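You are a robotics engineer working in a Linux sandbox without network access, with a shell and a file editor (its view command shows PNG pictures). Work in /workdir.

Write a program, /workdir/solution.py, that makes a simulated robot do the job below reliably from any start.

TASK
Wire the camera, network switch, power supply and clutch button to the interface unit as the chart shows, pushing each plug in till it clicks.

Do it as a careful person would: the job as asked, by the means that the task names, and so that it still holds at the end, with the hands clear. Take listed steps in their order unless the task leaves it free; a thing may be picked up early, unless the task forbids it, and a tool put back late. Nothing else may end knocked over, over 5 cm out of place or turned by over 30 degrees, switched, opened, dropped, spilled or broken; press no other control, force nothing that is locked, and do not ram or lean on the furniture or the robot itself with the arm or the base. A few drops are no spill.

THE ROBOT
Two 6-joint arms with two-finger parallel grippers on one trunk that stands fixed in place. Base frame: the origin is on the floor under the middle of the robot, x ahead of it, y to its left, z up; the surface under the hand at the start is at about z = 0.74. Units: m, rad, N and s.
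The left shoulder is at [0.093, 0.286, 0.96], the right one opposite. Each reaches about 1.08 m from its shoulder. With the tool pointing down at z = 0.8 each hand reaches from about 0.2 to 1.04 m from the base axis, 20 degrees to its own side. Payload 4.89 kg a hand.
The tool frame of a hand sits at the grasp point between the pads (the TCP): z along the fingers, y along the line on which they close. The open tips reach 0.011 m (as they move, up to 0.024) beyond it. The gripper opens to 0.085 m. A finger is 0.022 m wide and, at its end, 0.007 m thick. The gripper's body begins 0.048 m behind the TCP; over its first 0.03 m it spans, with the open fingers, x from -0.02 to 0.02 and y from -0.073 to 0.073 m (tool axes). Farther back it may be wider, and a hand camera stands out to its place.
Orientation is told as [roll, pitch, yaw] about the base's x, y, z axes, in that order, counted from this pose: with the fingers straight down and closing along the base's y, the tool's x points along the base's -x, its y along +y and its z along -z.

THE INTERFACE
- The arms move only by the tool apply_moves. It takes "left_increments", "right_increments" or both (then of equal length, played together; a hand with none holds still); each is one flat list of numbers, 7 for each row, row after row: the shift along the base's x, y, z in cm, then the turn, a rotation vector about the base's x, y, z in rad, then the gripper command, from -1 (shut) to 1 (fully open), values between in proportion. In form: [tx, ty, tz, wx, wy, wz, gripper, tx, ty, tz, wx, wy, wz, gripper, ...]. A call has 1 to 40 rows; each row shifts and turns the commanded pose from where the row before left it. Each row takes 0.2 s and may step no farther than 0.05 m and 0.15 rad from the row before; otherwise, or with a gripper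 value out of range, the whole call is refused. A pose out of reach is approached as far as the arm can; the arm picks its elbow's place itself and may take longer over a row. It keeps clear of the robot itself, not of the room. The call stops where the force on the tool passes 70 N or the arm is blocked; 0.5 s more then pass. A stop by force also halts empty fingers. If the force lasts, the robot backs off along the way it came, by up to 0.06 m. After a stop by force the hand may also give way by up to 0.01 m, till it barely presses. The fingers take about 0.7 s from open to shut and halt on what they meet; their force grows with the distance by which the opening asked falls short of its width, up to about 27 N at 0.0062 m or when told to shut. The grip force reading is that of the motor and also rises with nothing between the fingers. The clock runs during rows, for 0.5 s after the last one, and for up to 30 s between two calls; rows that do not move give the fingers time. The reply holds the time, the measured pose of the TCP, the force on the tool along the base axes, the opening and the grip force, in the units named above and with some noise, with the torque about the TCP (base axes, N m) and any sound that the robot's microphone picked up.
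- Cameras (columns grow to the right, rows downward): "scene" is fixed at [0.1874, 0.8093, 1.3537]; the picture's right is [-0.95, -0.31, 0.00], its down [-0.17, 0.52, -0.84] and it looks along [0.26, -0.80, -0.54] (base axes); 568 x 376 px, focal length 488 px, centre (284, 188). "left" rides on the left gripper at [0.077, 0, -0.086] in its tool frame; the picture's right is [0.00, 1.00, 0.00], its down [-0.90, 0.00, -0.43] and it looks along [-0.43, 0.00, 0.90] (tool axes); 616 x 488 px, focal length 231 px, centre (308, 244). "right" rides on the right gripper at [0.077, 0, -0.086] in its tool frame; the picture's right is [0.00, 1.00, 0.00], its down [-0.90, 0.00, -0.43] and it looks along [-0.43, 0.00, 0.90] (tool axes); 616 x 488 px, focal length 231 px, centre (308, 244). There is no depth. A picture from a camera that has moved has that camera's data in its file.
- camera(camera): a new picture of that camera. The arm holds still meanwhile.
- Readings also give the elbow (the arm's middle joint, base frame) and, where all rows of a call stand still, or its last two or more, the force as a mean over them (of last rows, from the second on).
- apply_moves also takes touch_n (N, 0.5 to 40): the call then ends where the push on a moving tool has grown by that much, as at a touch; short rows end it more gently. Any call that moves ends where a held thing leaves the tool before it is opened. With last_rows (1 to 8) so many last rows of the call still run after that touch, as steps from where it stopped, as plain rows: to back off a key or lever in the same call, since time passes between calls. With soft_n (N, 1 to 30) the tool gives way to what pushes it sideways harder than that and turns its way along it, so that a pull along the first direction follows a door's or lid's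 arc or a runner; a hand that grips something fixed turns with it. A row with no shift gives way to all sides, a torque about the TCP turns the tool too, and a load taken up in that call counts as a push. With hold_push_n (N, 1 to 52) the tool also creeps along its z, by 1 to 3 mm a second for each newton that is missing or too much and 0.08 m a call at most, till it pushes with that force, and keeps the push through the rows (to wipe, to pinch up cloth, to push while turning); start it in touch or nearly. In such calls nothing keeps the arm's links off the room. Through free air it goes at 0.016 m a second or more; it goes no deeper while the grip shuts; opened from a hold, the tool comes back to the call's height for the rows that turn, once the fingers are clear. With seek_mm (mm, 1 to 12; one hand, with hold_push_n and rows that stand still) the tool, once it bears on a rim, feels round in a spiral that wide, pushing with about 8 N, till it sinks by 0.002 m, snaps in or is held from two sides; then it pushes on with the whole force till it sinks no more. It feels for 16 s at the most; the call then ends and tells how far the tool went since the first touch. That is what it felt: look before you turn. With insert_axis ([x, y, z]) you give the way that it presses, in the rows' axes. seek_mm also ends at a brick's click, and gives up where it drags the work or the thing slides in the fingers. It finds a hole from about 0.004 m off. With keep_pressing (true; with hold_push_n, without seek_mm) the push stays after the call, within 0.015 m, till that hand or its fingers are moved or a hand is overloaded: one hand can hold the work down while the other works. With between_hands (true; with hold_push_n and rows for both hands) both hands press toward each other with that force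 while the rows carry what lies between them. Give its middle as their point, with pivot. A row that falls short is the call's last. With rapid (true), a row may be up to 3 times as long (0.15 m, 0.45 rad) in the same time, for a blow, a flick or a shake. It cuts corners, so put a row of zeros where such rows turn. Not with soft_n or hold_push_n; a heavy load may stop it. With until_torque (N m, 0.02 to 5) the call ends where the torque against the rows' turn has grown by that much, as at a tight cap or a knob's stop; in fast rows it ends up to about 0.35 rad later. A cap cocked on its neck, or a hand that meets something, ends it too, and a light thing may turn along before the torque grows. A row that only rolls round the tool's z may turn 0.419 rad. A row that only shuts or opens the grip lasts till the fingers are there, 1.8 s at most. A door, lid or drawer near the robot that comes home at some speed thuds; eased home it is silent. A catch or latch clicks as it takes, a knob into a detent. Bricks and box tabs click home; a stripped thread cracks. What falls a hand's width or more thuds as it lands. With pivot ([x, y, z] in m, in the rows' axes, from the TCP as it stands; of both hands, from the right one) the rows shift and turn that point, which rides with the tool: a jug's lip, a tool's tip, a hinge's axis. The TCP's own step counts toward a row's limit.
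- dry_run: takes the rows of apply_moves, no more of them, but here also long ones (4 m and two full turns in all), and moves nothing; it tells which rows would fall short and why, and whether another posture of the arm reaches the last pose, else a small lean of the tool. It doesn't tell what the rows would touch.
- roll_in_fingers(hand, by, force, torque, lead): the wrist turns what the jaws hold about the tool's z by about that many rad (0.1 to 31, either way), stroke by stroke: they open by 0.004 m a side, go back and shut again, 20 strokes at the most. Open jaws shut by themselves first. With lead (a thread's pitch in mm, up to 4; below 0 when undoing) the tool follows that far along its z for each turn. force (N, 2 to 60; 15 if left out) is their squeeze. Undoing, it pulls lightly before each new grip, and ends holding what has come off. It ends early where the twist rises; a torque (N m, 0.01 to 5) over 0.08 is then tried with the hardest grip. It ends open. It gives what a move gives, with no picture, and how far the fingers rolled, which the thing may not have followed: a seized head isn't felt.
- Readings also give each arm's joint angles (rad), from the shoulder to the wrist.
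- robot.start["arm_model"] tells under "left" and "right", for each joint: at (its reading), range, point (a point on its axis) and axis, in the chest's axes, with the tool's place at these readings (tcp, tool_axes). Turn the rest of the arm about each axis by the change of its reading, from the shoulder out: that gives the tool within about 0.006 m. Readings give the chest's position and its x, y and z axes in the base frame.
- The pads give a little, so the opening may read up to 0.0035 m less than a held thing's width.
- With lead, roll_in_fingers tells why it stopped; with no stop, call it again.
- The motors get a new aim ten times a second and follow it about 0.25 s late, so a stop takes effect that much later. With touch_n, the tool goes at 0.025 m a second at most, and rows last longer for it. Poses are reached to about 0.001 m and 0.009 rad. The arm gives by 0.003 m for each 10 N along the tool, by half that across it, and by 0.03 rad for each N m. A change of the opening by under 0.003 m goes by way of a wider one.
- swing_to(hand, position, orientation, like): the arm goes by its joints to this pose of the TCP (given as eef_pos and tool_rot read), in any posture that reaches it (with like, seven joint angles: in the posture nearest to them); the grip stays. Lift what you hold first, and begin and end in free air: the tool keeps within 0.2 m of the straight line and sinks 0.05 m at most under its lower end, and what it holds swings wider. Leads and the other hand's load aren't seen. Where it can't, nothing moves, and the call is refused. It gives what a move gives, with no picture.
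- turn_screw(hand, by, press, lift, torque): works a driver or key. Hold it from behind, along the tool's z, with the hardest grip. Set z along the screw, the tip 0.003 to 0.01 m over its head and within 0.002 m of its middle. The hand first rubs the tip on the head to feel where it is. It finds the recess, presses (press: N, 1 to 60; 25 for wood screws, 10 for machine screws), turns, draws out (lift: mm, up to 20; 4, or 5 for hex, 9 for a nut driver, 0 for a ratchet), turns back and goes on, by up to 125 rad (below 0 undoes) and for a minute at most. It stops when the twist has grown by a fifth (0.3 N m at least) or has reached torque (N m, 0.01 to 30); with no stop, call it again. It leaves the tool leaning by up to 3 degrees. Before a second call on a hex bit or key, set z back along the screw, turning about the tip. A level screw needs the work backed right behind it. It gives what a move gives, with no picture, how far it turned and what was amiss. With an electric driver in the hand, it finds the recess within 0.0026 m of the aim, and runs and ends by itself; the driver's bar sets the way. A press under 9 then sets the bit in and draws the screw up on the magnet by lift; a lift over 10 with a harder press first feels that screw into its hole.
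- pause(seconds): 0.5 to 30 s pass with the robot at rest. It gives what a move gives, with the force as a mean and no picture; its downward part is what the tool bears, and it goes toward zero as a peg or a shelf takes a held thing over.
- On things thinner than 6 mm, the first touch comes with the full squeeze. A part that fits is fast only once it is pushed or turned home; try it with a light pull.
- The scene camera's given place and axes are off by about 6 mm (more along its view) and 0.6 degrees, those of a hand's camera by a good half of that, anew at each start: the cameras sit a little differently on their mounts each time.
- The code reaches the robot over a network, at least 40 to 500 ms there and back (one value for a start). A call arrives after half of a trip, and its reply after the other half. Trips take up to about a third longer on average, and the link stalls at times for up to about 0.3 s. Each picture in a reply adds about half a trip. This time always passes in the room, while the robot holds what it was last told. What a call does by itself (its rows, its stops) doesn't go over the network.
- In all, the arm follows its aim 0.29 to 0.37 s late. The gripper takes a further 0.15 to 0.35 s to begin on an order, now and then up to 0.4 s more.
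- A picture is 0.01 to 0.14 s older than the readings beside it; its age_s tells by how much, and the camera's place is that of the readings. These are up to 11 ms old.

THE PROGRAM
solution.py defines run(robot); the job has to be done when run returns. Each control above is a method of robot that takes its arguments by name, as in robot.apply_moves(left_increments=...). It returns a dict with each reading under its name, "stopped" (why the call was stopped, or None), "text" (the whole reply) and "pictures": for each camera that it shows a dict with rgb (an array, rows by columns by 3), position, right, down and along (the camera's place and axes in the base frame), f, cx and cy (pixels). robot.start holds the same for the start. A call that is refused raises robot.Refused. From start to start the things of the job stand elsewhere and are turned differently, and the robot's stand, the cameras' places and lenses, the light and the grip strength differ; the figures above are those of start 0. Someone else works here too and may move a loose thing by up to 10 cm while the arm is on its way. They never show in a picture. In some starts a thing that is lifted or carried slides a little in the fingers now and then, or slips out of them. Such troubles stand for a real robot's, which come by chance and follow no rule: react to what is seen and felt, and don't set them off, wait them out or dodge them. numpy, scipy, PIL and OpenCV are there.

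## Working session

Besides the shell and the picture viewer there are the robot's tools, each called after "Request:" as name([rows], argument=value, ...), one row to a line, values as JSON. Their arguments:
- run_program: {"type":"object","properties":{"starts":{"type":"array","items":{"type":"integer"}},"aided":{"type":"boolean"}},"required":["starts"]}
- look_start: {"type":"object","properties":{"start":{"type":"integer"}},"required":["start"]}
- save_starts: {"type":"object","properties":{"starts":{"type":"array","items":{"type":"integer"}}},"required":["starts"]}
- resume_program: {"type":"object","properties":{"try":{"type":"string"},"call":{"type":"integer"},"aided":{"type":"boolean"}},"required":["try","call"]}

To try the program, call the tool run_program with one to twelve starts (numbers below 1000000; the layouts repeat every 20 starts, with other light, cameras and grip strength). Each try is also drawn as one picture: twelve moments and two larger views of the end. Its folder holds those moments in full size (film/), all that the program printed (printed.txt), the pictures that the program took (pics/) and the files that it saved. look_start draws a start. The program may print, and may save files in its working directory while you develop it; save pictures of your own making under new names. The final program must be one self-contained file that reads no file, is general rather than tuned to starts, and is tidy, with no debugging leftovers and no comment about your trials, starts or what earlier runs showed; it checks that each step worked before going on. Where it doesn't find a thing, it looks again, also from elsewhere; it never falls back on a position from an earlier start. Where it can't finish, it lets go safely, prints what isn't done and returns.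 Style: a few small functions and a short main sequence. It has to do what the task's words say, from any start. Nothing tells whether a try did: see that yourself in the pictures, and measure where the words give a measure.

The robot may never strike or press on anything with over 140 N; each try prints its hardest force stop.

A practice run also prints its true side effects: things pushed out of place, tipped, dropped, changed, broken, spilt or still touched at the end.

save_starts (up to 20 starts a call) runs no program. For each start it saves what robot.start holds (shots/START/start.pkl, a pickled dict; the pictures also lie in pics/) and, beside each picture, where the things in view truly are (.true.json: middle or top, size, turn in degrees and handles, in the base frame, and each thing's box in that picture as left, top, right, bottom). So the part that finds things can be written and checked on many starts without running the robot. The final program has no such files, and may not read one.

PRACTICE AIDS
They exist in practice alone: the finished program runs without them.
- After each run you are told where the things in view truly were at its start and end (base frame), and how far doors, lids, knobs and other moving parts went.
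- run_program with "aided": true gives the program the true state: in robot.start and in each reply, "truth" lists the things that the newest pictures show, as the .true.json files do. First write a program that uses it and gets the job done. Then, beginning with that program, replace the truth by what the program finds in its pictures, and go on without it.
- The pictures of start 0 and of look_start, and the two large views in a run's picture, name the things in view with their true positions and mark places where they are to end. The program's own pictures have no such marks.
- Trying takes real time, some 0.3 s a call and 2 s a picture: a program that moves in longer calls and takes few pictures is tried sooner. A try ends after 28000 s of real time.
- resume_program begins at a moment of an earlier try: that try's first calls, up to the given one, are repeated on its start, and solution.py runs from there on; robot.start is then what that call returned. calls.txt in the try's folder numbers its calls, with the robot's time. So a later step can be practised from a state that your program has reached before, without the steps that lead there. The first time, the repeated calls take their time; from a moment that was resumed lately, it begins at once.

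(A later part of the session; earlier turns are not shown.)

```bash
cd /workdir && ls runs runs/011_start1 && cat src/a_head.py src/d_hand.py src/e_job.py src/z_debug.py build.sh
```

```text
runs:
002_start13
003_start0
004_start0
005_start0
006_start0
007_start0
008_start0
009_start0
010_start0
011_start1

runs/011_start1:
calls.txt
film
film.png
log.txt
pics
printed.txt
solution.py
"""Wire the camera, switch, power supply and clutch button to the interface unit."""
from functools import cached_property

import cv2
import numpy as np
from scipy import ndimage
from scipy.optimize import least_squares
from scipy.spatial.transform import Rotation

X, Y, Z = np.eye(3)
TOOL_DOWN = np.diag([-1.0, 1.0, -1.0])
TABLE_Z = 0.74
SOCKET_Z = TABLE_Z + 0.04
FRAME_HALF = (0.014, 0.0115)      # a socket's coloured frame, to the middle of its line
UNIT_PITCH = 0.052                # between the sockets of the interface unit
UNIT_ORDER = ("red", "green", "blue", "yellow")     # its sockets, toward +y
DEVICE = {"blue": "camera", "yellow": "network switch", "red": "power supply", "green": "clutch button"}
BODY, RELIEF, THICK = 0.030, 0.010, 0.014           # a plug: lengths of body and strain relief, height
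WIDTH = {"blue": 0.018, "yellow": 0.018, "red": 0.014, "green": 0.014}     # 0.014 wide is round
PIN = {"blue": 0.009, "yellow": 0.013, "red": 0.010, "green": 0.014}       # length of the metal end
WOOD = np.array([190.0, 145.0, 85.0])               # pictures are balanced to give the table this colour
SIDE = {"blue": "left", "yellow": "left", "red": "right", "green": "right"}


def unit(v):
    return v / np.linalg.norm(v)


def wrap(angle):
    return (angle + np.pi) % (2 * np.pi) - np.pi


def turn(rotvec):
    return Rotation.from_rotvec(rotvec).as_matrix()


def tool_axes(yaw=0.0, lean=0.0, roll=0.0):
    """The fingers point down, lean ahead by `lean`, and the hand faces the heading `yaw`."""
    return turn(yaw * Z) @ turn(roll * X) @ turn(-lean * Y) @ TOOL_DOWN


class View:
    """A picture with its camera; `mount` corrects the camera's place and turn, in its own axes."""

    def __init__(self, picture, mount):
        self.picture = picture
        self.rgb = np.asarray(picture["rgb"], np.float32)
        self.f, self.centre = picture["f"], np.array([picture["cx"], picture["cy"]]) - 0.5
        self.remount(mount)

    def remount(self, mount):
        axes = np.stack([self.picture[k] for k in ("right", "down", "along")], 1)
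        self.place = np.asarray(self.picture["position"]) + axes @ mount[:3]
        self.axes = axes @ turn(mount[3:])
        return self

    def project(self, points):
        q = (points - self.place) @ self.axes
        return self.centre + self.f * q[..., :2] / np.maximum(q[..., 2:], 1e-4)

    def rays(self, pixels):
        q = (pixels - self.centre) / self.f
        return q @ self.axes[:, :2].T + self.axes[:, 2]

    def sample(self, image, points):
        """The image's values at a two-dimensional array of points in space."""
        uv = self.project(points).astype(np.float32)
        return cv2.remap(image, uv[..., 0], uv[..., 1], cv2.INTER_LINEAR)

    @cached_property
    def balanced(self):
        r, g, b = self.rgb.reshape(-1, 3).T
        wood = self.rgb.reshape(-1, 3)[(r > 60) & (r > 1.1 * g) & (g > 1.2 * b) & (g > 0.65 * r) & (b > 0.3 * r)]
        return self.rgb * (WOOD / np.median(wood, 0) if len(wood) > 500 else np.ones(3)).astype(np.float32)

    @cached_property
    def masks(self):
        """For each lead, and for bare metal: how surely each pixel shows it, from 0 to 1."""
        r, g, b = np.moveaxis(cv2.GaussianBlur(self.balanced, (0, 0), 0.6), -1, 0)
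        scores = {
            "blue": ((b - np.maximum(r, g)) / (b + 20) - 0.04) / 0.16,
            "green": ((g - np.maximum(r, b)) / (g + 20) - 0.04) / 0.16,
            "red": ((r - np.maximum(g, b)) / (r + 20) - 0.38) / 0.14,
            "yellow": np.minimum(((g - b) / (g + 20) - 0.51) / 0.14, (g / (r + 1) - 0.57) / 0.1),
            "metal": np.minimum((np.minimum(g, b) / (np.maximum(r, b) + 1) - 0.6) / 0.15, (g - 50) / 30)}
        return {name: np.clip(score, 0, 1) for name, score in scores.items()}

    def others(self, colour):
        """The mask of all leads but this one."""
        return np.max([self.masks[c] for c in DEVICE if c != colour], 0)

    def coverage(self, colour):
        """The share of each pixel that the lead covers, judged against what lies on both sides of its edge."""
        weights = {"blue": (0, -0.59, 1), "green": (-0.76, 1, 0), "red": (0.76, -1, 0), "yellow": (0, 0.59, -1)}
        level = self.balanced @ np.float32(weights[colour])
        mask = self.masks[colour] > 0.5
        inner, outer = ndimage.binary_erosion(mask), ~ndimage.binary_dilation(mask, iterations=2)
        (high, near), (low, _) = ((cv2.blur(level * part, (9, 9)) / (share + 1e-6), share > 0.01)
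                                  for part in (inner, outer) for share in [cv2.blur(np.float32(part), (9, 9))])
        edge = np.clip((level - low) / np.maximum(high - low, 10), 0, 1)
        return np.where(inner | outer | ~near, mask, edge)


def grid(origin, row_axis, rows, column_axis, columns):
    return origin + rows[:, None, None] * row_axis + columns[None, :, None] * column_axis


# ---------------------------------------------------------------- hands

class Hand:
    """One arm. Its poses are asked for as a place and the angles (yaw, lean, roll) of `tool_axes`."""

    def __init__(self, robot, side):
        self.robot, self.side = robot, side
        self.mount, self.angles, self.width, self.heard = np.zeros(6), np.zeros(3), 0.085, []
        self.read(robot.start)
        self.aim = self.pose

    def read(self, reply):
        self.place = np.array(reply[self.side + "_eef_pos"])
        self.axes = Rotation.from_euler("xyz", reply[self.side + "_tool_rot"]).as_matrix() @ TOOL_DOWN
        self.pose = self.place, self.axes
        self.force = np.array(reply.get(self.side + "_mean force", reply[self.side + "_contact_force"]))
        self.opening = reply[self.side + "_opening"]
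        self.heard += [word for word in ("snap", "pop") if word in str(reply.get("heard"))]

    def rows(self, path, step, step_turn):
        """The rows that take the commanded pose through the path's places and angles."""
        (place, axes), angles, rows = self.aim, self.angles, []
        for goal, goal_angles in path:
            start, swing = place, np.subtract(goal_angles, angles)
            count = int(max(np.linalg.norm(goal - start) / step, abs(swing).sum() / step_turn)) + 1
            for share in np.arange(1, count + 1) / count:
                next_place, next_axes = start + share * (goal - start), tool_axes(*(angles + share * swing))
                rows.append([*(next_place - place) * 100, *Rotation.from_matrix(next_axes @ axes.T).as_rotvec()])
                place, axes = next_place, next_axes
            angles = angles + swing
        return rows

    def arguments(self, rows):
        grip = min(self.width / 0.0425 - 1, 1)
        return {self.side + "_increments": [float(value) for row in rows for value in (*row, grip)]}

    def reaches(self, *path):
        return "fall short" not in self.robot.dry_run(**self.arguments(self.rows(path, 0.3, 0.7)))["text"]

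    def move(self, place=None, angles=None, width=None, step=0.04, rest=0, **options):
        """Go straight to the pose and rest there for some rows; tells whether the hand got there unstopped."""
        place = self.aim[0] if place is None else place
        angles = self.angles if angles is None else np.array(angles, float)
        self.width = self.width if width is None else width
        rows = self.rows([(place, angles)], step, min(0.11, 5 * step)) + [[0] * 6] * rest
        for first in range(0, len(rows), 40):
            reply = self.robot.apply_moves(**self.arguments(rows[first:first + 40]), **options)
            self.read(reply)
            if reply["stopped"] or "out of reach" in reply["text"]:
                self.take_pose_as_aim()
                return False
        self.aim, self.angles = (place, tool_axes(*angles)), angles
        return True

    def take_pose_as_aim(self):
        yaw, roll, pitch = Rotation.from_matrix(self.axes @ TOOL_DOWN).as_euler("ZXY")
        self.aim, self.angles = self.pose, np.array([self.angles[0] + wrap(yaw - self.angles[0]), -pitch, roll])

    def settle(self, place, angles, tolerance):
        """Go to the pose, then take out what the joints' friction leaves of the error."""
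        for _ in range(6):
            self.move(place, angles, step=0.015)
            error = place - self.place
            twist = Rotation.from_matrix(tool_axes(*angles) @ self.axes.T).as_rotvec()
            if np.linalg.norm(error) < tolerance and np.linalg.norm(twist) < 0.015:
                return
            self.aim = place - 0.75 * error, turn(-twist * (np.linalg.norm(twist) > 0.015)) @ self.aim[1]

    def look(self):
        return View(self.robot.camera(camera=self.side)["pictures"][self.side], self.mount)

    def look_from(self, place, angles):
        self.move(place, angles, rest=2)
        return self.look()

    def park(self):
        if self.place[2] < 0.9:
            self.move(np.array([self.place[0] - 0.02, self.place[1], 0.93]))
        self.move(np.array([0.42, 0.6 if self.side == "left" else -0.6, 1.05]), (0, 0, 0))


# ---------------------------------------------------------------- the job

FINGER_TIP, FINGER_HALF = 0.0235, 0.0115      # beyond the TCP when nearly shut; half a finger's width
PAD_BACK = 0.018                              # the middle of the pads, behind the body's front


def locate_sockets(hands):
    """Find all eight sockets and calibrate both hand cameras on them."""
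    left, right = hands["left"], hands["right"]
    left.park()
    for x, y in ((0.45, -0.05), (0.4, 0.1), (0.5, -0.2)):
        sockets = find_unit(right.look_from(np.array([x, y, 0.94]), (0, 0.5, 0)))
        if sockets:
            break
    middle = np.mean(list(sockets.values()), 0)
    views = []
    for hand, sign in ((right, -1), (left, 1)):
        hand.move(middle + [-0.1, sign * 0.05, 0.16], (0, 0.5, 0))
        for offset, angles in (((-0.09, 0.0, 0.09), (0, 0.5, 0)),
                               ((-0.075, 0.0, 0.06), (0.6, 0.5, 0)),
                               ((-0.075, 0.0, 0.06), (0, 0.55, 0.5)),
                               ((-0.075, 0.0, 0.06), (-0.6, 0.5, 0)),
                               ((-0.075, 0.0, 0.06), (0, 0.55, -0.5)),
                               ((-0.055, sign * 0.052, 0.035), (0, 0.2, 0))):
            views.append((hand.side, hand.look_from(middle + offset, angles)))
        for y in (0.2, 0.325):
            views.append((hand.side, hand.look_from(middle + [-0.06, sign * y, 0.045], (0, 0.3, 0))))
            colour = {0.2: ("red", "yellow"), 0.325: ("green", "blue")}[y][sign > 0]
            sockets[colour, "device"] = find_device(views[-1][1], colour, sockets[colour, "unit"])
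        views.append((hand.side, hand.look_from(middle + [-0.1, sign * 0.25, 0.08], (0, 0.5, 0))))
        hand.park()
    mounts = {side: hand.mount for side, hand in hands.items()}
    for _ in range(3):
        sightings = adjust(views, sockets, mounts)
    log('sightings', len(sightings), np.sort([s[2] for s in sightings])[[len(sightings)//2,-2,-1]], [sum(s[1]==k for s in sightings) for k in sockets], mounts, np.array(list(sockets.values())).T)
    for side, hand in hands.items():
        hand.mount = mounts[side]
    return sockets


def grip_place(plug, angles, clearance=0.001):
    """Where the TCP is when the pads take the lying plug and their tips just clear the table."""
    axes = tool_axes(*angles)
    height = TABLE_Z + clearance + abs(axes[2]) @ [FINGER_HALF, 0.02, FINGER_TIP]
    pad = plug.front - plug.ahead * PAD_BACK
    return pad + axes[:, 2] * (height - pad[2]) / axes[2, 2]


def survey(hand, face_x, y):
    return hand.look_from(np.array([face_x - 0.12, y, 0.96]), (0, 0, 0))


def pick(hand, plug, face_x, lean):
    angles = (plug.yaw, lean, 0)
    place = grip_place(plug, angles)
    hand.move(place + 0.12 * Z, angles, width=WIDTH[plug.colour] + 0.014)
    view = hand.look_from(place + 0.05 * Z, angles)
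    plugs = find_plugs(view, plug.colour, face_x, plug.middle, 0.05)
    check('survey', plug)
    plug = min(plugs, key=lambda p: np.linalg.norm(p.middle - plug.middle))
    check('close', plug)
    angles = (angles[0] + wrap(plug.yaw - angles[0]), lean, 0)
    place = grip_place(plug, angles)
    hand.settle(place + 0.022 * Z, angles, 0.0012)
    hand.move(place, step=0.004, touch_n=4)
    hand.move(width=0, rest=1)
    axes = hand.axes @ tool_axes(0, lean, 0).T
    held = Plug(plug.colour, plug.front - axes[:, 1] * ((plug.front - hand.place) @ axes[:, 1]), axes)
    check('held', held)
    check('fit', fit_plug([hand.look()], held, HELD))
    return held, hand.pose


HELD = np.array([0.002, 0.0005, 0.002, 0.01, 0.15, 0.02])


def insert(hand, held, pose, socket, lean):
    angles = (0, lean, 0)
    offset = held.carried(pose, (np.zeros(3), tool_axes(*angles))).tip
    touch = socket - offset
    hand.move(hand.place + [0, 0, 0.06], step=0.02)
    hand.move(touch + [-0.05, 0, 0.05], angles, step=0.02)
    hand.move(touch + [-0.02, 0, 0.0], angles, step=0.02, rest=1)
    view = hand.look()
    check('carried', held.carried(pose, hand.pose))
    check('fit', fit_plug([view], held.carried(pose, hand.pose), HELD))
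    hand.settle(touch - 0.004 * X, angles, 0.0008)
    hand.heard.clear()
    hand.move(touch + 0.006 * X, step=0.002, touch_n=6)
    if hand.place[0] - touch[0] > 0.002:
        hand.move(touch + (PIN[held.colour] + 0.009) * X, step=0.002, touch_n=17)
    if "snap" not in hand.heard:
        hand.move(rest=3, hold_push_n=16, seek_mm=4, insert_axis=[1, 0, 0])
    log('depth', hand.place - touch, hand.heard)
    hand.take_pose_as_aim()
    hand.move(hand.place - 0.002 * X + hand.force * 0.0004, rest=2)
    hand.move(hand.place + 0.0005 * X, rest=2)
    hand.move(width=WIDTH[held.colour] + 0.012)
    hand.move(hand.place - 0.06 * hand.axes[:, 2], step=0.02)


def run(robot):
    hands = {side: Hand(robot, side) for side in ("left", "right")}
    sockets = locate_sockets(hands)
    face_x, middle = np.mean(list(sockets.values()), 0)[:2]
    for colour in DEVICE:
        hand = hands[SIDE[colour]]
        for end in ("unit", "device"):
            log('=====', colour, end)
            view = survey(hand, face_x, middle)
            plugs = find_plugs(view, colour, face_x, view.place, 0.4)
            plugs = [p for p in plugs if p.middle[0] < face_x - 0.055]
            if not plugs:
                continue
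            plug = max(plugs, key=lambda p: p.middle[0])
            lean = 0.3 if (colour, end) == ("blue", "device") else 0.1
            held, pose = pick(hand, plug, face_x, lean)
            insert(hand, held, pose, sockets[colour, end], lean)
        if colour in ("yellow", "green"):
            survey(hand, face_x, middle)
            hand.park()


# ==== DEBUG
import time, pickle
np.set_printoptions(precision=4, suppress=True, linewidth=200)
_LOG = open('log.txt', 'w'); _T = {'t0': time.time(), 'n': 0, 'time': 0}
def log(*a):
    print(*a, file=_LOG, flush=True)
def check(tag, plug):
    ts = [t for t in (_T.get('truth') or []) if t['name'] == plug.colour + ' plug']
    mid = plug.front + plug.ahead * (PIN[plug.colour] - 0.04) / 2
    txt = f"  ?{tag} {plug.colour} at {np.round(mid,4)} yaw {np.degrees(plug.yaw):.0f} pitch {np.degrees(np.arcsin(plug.ahead[2])):.1f} m {plug.match:.2f}"
    if ts:
        t = min(ts, key=lambda t: np.linalg.norm(t['centre'] - mid))
        txt += f" ERR {np.round((mid - t['centre']) @ turn(plug.yaw*Z) * 1000, 1)} yaw {(np.degrees(plug.yaw) - 90 - t['yaw'] + 180) % 360 - 180:.0f} true tilt {t.get('tilt')} z {t.get('foot_top_z')}"
    log(txt)
class _Spy:
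    def __init__(s, robot):
        s.robot = robot; s.Refused = robot.Refused
        s.start = robot.start if 'left_eef_pos' in robot.start else robot.pause(seconds=0.5)
    def __getattr__(s, name):
        def call(**kw):
            r = getattr(s.robot, name)(**kw); _T['n'] += 1
            if name == 'camera':
                t = r.get('truth'); _T['truth'] = t['things'] if isinstance(t, dict) else t
                _T['pic'] = _T.get('pic', 0) + 1
                log(f"#{_T['n']} PIC{_T['pic']} {kw['camera']}")
            elif name == 'apply_moves':
                sd = 'left' if 'left_increments' in kw else 'right'
                opts = {k: v for k, v in kw.items() if 'increments' not in k}
                notes = [l[:110] for l in r['text'].split('\n') if l.startswith(('heard', 'stopped', 'the ', sd + ' hand'))]
                log(f"#{_T['n']} t{r['time_s']:.0f}/{time.time()-_T['t0']:.0f} {sd[0]} n{len(kw[sd+'_increments'])//7}", r[sd+'_eef_pos'], r[sd+'_tool_rot'], 'F', r.get(sd+'_mean force', r[sd+'_contact_force']), 'op', r[sd+'_opening'], opts or '', *notes)
            elif name == 'dry_run' and 'short' in r['text']:
                log(f"#{_T['n']} dry", r['text'][:120])
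            return r
        return call
_run = run
def run(robot):
    _run(_Spy(robot))
#!/bin/bash
cd /workdir; cat src/[a-e]_*.py src/z_debug.py $1 > solution.py; python3 -c "import ast;ast.parse(open('solution.py').read())"
```

```bash
cd /workdir && cat src/b_sockets.py src/c_plugs.py
```

```text
# ---------------------------------------------------------------- sockets

def frame_colour(rgb, colour):
    """How strongly each pixel has the colour of a socket's frame."""
    r, g, b = np.moveaxis(rgb, -1, 0)
    if colour == "red":
        return r - np.maximum(g, b) - np.maximum(g - b, 0)
    if colour == "green":
        return g - np.maximum(r, b)
    return b - np.maximum(r, g) if colour == "blue" else np.minimum(r, g) - b


def frame_scores(view, colour, xs, ys):
    """For a socket at each x and y (1 mm apart): the contrast of the weakest side of its frame."""
    image = frame_colour(view.rgb, colour)
    scores = []
    for x in xs:
        face = view.sample(image, grid(x * X + SOCKET_Z * Z, Z, np.arange(-22, 23) * 0.001, Y, ys))
        sides = []
        for axis, size, half in ((0, (21, 3), 11), (1, (3, 17), 14)):
            line = cv2.blur(face, size)
            ridge = line - np.maximum(np.roll(line, 4, axis), np.roll(line, -4, axis))
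            ridge = ndimage.maximum_filter1d(ridge, 3, axis)
            sides += [np.roll(ridge, half, axis), np.roll(ridge, -half, axis)]
        scores.append(np.min(sides, 0)[18:27].max(0))
    return np.array(scores)


def find_unit(view):
    """Rough places of the four sockets of the interface unit, or None."""
    xs, ys = np.arange(0.38, 0.85, 0.004), view.place[1] + np.arange(-400, 400) * 0.001
    scores = [np.roll(ndimage.maximum_filter1d(frame_scores(view, colour, xs, ys), 5, 1),
                      -round(k * UNIT_PITCH * 1000), 1) for k, colour in enumerate(UNIT_ORDER)]
    scores = np.sqrt(np.clip(scores, 0, 25))
    i, j = np.unravel_index(scores.sum(0).argmax(), scores.shape[1:])
    if np.sort(scores[:, i, j])[1] < 1.7:
        return None
    return {(colour, "unit"): np.array([xs[i], ys[j] + k * UNIT_PITCH, SOCKET_Z])
            for k, colour in enumerate(UNIT_ORDER)}


def find_device(view, colour, unit_socket):
    """Rough place of the other socket of this colour, in line with the unit's, or None."""
    xs, ys = unit_socket[0] + np.arange(-0.024, 0.025, 0.004), view.place[1] + np.arange(-250, 250) * 0.001
    scores = frame_scores(view, colour, xs, ys) * (abs(ys - unit_socket[1]) > 0.08)
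    i, j = np.unravel_index(ndimage.uniform_filter(scores, 3).argmax(), scores.shape)
    return np.array([xs[i], ys[j], SOCKET_Z]) if scores[i, j] > 4 else None


def line_middle(profile, steps, near, reach):
    """Where a bright line crosses the profile within `reach` of `near`, or None."""
    wide = abs(steps - near) < reach + 0.003
    profile, steps = profile[wide], steps[wide]
    peak = np.where(abs(steps - near) < reach, profile, -np.inf).argmax()
    close = abs(steps - steps[peak]) < 0.0035
    floor = max(profile[close][0], profile[close][-1])
    if profile[peak] - floor < 5:
        return None
    weight = np.maximum(profile - floor - 0.3 * (profile[peak] - floor), 0) * close
    return weight @ steps / weight.sum()


def frame_pixel(view, colour, place):
    """The pixel of the middle of the frame near `place`, or None unless all four sides show."""
    to_camera = view.place - place
    if -to_camera[0] < 0.4 * np.linalg.norm(to_camera) or np.linalg.norm(to_camera) > 0.33:
        return None
    image, steps = frame_colour(view.rgb, colour), np.arange(-120, 121) * 0.0002
    for reach in (0.006, 0.002):
        face = view.sample(image, grid(place, Z, steps, Y, steps))
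        profiles = face[abs(steps) < 0.007].mean(0), face[:, abs(steps) < 0.009].mean(1)
        for profile, half, axis in zip(profiles, FRAME_HALF, (Y, Z)):
            low, high = (line_middle(profile, steps, s * half, reach) for s in (-1, 1))
            if low is None or high is None or abs(high - low - 2 * half) > 0.0018:
                return None
            place = place + axis * (low + high) / 2
    return view.project(place)


def adjust(views, sockets, mounts):
    """Fit the sockets' places and both cameras' mounts to all sightings; gives the sightings' counts."""
    seen = [(side, view, key, frame_pixel(view.remount(mounts[side]), key[0], place))
            for side, view in views for key, place in sockets.items()]
    seen = [s for s in seen if s[3] is not None]
    first = np.array(list(sockets.values()))

    def unpack(v):
        return dict(zip(mounts, v[:12].reshape(2, 6))), dict(zip(sockets, first + v[12:].reshape(-1, 3)))

    def misfit(v):
        mount, place = unpack(v)
        for side, view in views:
            view.remount(mount[side])
        pixels = [(view.project(place[key]) - pixel) / 0.25 for _, view, key, pixel in seen]
        heights = np.array([p[2] for p in place.values()])
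        return np.concatenate(pixels + [v[:12] / np.tile([0.004] * 3 + [0.008] * 3, 2), v[12:] / 0.03,
                                        (heights - heights.mean()) / 0.0003])

    fit = least_squares(misfit, np.zeros(12 + first.size), loss="soft_l1", x_scale=0.001)
    for old, new in zip((mounts, sockets), unpack(fit.x)):
        old.update(new)
    errors = np.linalg.norm(fit.fun[:2 * len(seen)].reshape(-1, 2), axis=1)
    return [(side, key, error) for (side, _, key, _), error in zip(seen, errors)]


# ---------------------------------------------------------------- plugs

class Plug:
    """A plug's pose: the middle of its body's front face, and its axes (ahead, left, up) as columns."""

    def __init__(self, colour, front, axes, match=0.0):
        self.colour, self.front, self.axes, self.match = colour, front, axes, match
        self.ahead = axes[:, 0]
        self.middle = front - self.ahead * BODY / 2
        self.tip = front + self.ahead * PIN[colour]
        self.yaw = np.arctan2(self.ahead[1], self.ahead[0])

    def shifted(self, change):
        """The plug moved along its own axes by change[:3] and turned about its middle by change[3:6]."""
        axes = self.axes @ turn(change[3:6])
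        return Plug(self.colour, self.middle + self.axes @ change[:3] + axes[:, 0] * BODY / 2, axes)

    def carried(self, old, new):
        """The plug after a hand that holds it went from the pose `old` to `new`."""
        rotation = new[1] @ old[1].T
        return Plug(self.colour, new[0] + rotation @ (self.front - old[0]), rotation @ self.axes)

    def parts(self):
        """Corner points of the body, the strain relief, the metal end and the space of the cable."""
        ring = np.exp(2j * np.pi * np.arange(16) / 16)
        round_plug = WIDTH[self.colour] == THICK
        box = np.array([a * y + 1j * b * z for a in (-1, 1) for b in (-1, 1) for y, z in ((9, 6), (8, 7))]) / 1000
        body = ring * THICK / 2 if round_plug else box
        pin = ring * 0.003 if round_plug else box * 0.65
        shapes = (((0, body), (-BODY, body)),
                  ((-BODY, ring * 0.004), (-BODY - RELIEF, ring * 0.0027)),
                  ((0, pin), (PIN[self.colour], pin)),
                  ((-BODY - RELIEF, ring * 0.004), (-BODY - 0.03, ring * 0.012)))
        return [self.front + np.concatenate([np.stack([x + 0 * c.real, c.real, c.imag], 1) for x, c in shape])
                @ self.axes.T for shape in shapes]


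def depth_inside(corners, pixels):
    """How many pixels deep each pixel lies in the convex hull of the corners; below 0 outside it."""
    hull = corners[cv2.convexHull(np.float32(corners), returnPoints=False).ravel()]
    edges = np.roll(hull, -1, 0) - hull
    normals = edges[:, ::-1] * [-1, 1] / (np.linalg.norm(edges, axis=1, keepdims=True) + 1e-9)
    return (pixels @ normals.T - (hull * normals).sum(1)).min(1)


def outline_pixels(view, plug, cover, margin):
    """The pixels on and round the plug that nothing else may hide, and how much of each has its colour."""
    body, relief, pin, cable = (view.project(part) for part in plug.parts())
    both = np.concatenate([body, relief])
    low = np.clip(both.min(0) - margin, 0, cover.shape[::-1]).astype(int)
    high = np.clip(both.max(0) + margin + 1, 0, cover.shape[::-1]).astype(int)
    pixels = np.mgrid[low[0]:high[0], low[1]:high[1]].reshape(2, -1).T
    depth = np.maximum(depth_inside(body, pixels), depth_inside(relief, pixels))
    hidden = ndimage.binary_dilation(view.others(plug.colour) > 0.5, iterations=2)[pixels[:, 1], pixels[:, 0]]
    hidden |= (depth_inside(cable, pixels) > 0) & (depth < 1)
    if (view.place - plug.front) @ plug.ahead > 0:
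        hidden |= depth_inside(pin, pixels) > -1
    pixels = pixels[(depth > -margin) & ~hidden]
    return pixels.astype(float), cover[pixels[:, 1], pixels[:, 0]]


def fit_plug(views, plug, spread):
    """Move the plug till its outline fits the views; `spread` is how far each of its six ways may be off."""
    covers = [view.coverage(plug.colour) for view in views]
    change = np.zeros(6)

    def drawn(v, softness):
        body, relief = plug.shifted(v).parts()[:2]
        depth = [np.maximum(depth_inside(view.project(body), pixels), depth_inside(view.project(relief), pixels))
                 for view, (pixels, _) in zip(views, samples)]
        return 0.5 + 0.5 * np.tanh(np.concatenate(depth) / softness)

    for margin, softness in ((8, 2.0), (4, 0.9)):
        samples = [outline_pixels(view, plug.shifted(change), cover, margin) for view, cover in zip(views, covers)]
        seen = np.concatenate([values for _, values in samples])
        if seen.sum() < 30:
            return plug.shifted(change)
        change = least_squares(lambda v: np.concatenate([0.6 * (drawn(v, softness) - seen), v / spread]),
                               change, x_scale=spread, max_nfev=15, ftol=1e-3).x
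    fitted, model = plug.shifted(change), drawn(change, softness)
    fitted.match = np.minimum(model, seen).sum() / np.maximum(model, seen).sum()
    return fitted


LYING = np.array([0.005, 0.005, 0.0002, 0.02, 0.01, 0.3])


def plug_templates(colour):
    """Seen from above at 1 mm a pixel, pointing down the rows: weights for the lead's colour and for metal."""
    along, across = np.mgrid[-36:37, -36:37]
    across, half = abs(across), WIDTH[colour] * 500
    zones = (((abs(along) <= 14) & (across < half), 1.0),
             ((along < -16) & (along > -30) & (across < 3), 0.25),
             ((abs(along) <= 14) & (across > half + 3) & (across < half + 8), -0.5),
             ((along < -20) & (along > -28) & (across > 6) & (across < 11), -0.15),
             ((along > 19) & (along < 28) & (across < half), -0.35))
    pin = (along > 16) & (along < 15 + PIN[colour] * 1000) & (across < half - 3)
    return np.float32(sum(zone * weight / zone.sum() for zone, weight in zones)), np.float32(0.25 * pin / pin.sum())


def find_plugs(view, colour, face_x, centre, radius):
    """The plugs of this colour that lie on the table in front of the devices, within `radius` of `centre`."""
    xs = np.arange(max(centre[0] - radius, face_x - 0.4), min(centre[0] + radius, face_x + 0.03), 0.001)
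    ys = centre[1] + np.arange(-radius, radius, 0.001)
    table = grid((TABLE_Z + THICK / 2) * Z, X, xs, Y, ys)
    own, metal = view.sample(view.masks[colour], table), view.sample(view.masks["metal"], table)
    own += 0.4 * view.sample(view.others(colour), table) * ndimage.maximum_filter(own, 9)
    own[xs > face_x] = 0
    templates, scores = plug_templates(colour), []
    for degrees in range(0, 360, 10):
        kernels = (cv2.warpAffine(t, cv2.getRotationMatrix2D((36, 36), degrees, 1), t.shape) for t in templates)
        scores.append(sum(cv2.filter2D(image, -1, kernel, borderType=cv2.BORDER_CONSTANT)
                          for image, kernel in zip((own, metal), kernels)))
    best, angle, plugs = np.max(scores, 0), np.argmax(scores, 0), []
    for _ in range(4):
        i, j = np.unravel_index(best.argmax(), best.shape)
        if best[i, j] < 0.75:
            break
        axes = turn(np.radians(10 * angle[i, j]) * Z)
        plugs.append(fit_plug([view], Plug(colour, table[i, j] + axes[:, 0] * BODY / 2, axes), LYING))
        offset = (table - table[i, j]) @ axes
        best[(abs(offset[..., 0] + 0.005) < 0.033) & (abs(offset[..., 1]) < 0.012)] = 0
    return [plug for plug in plugs if plug.match > 0.6]
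```

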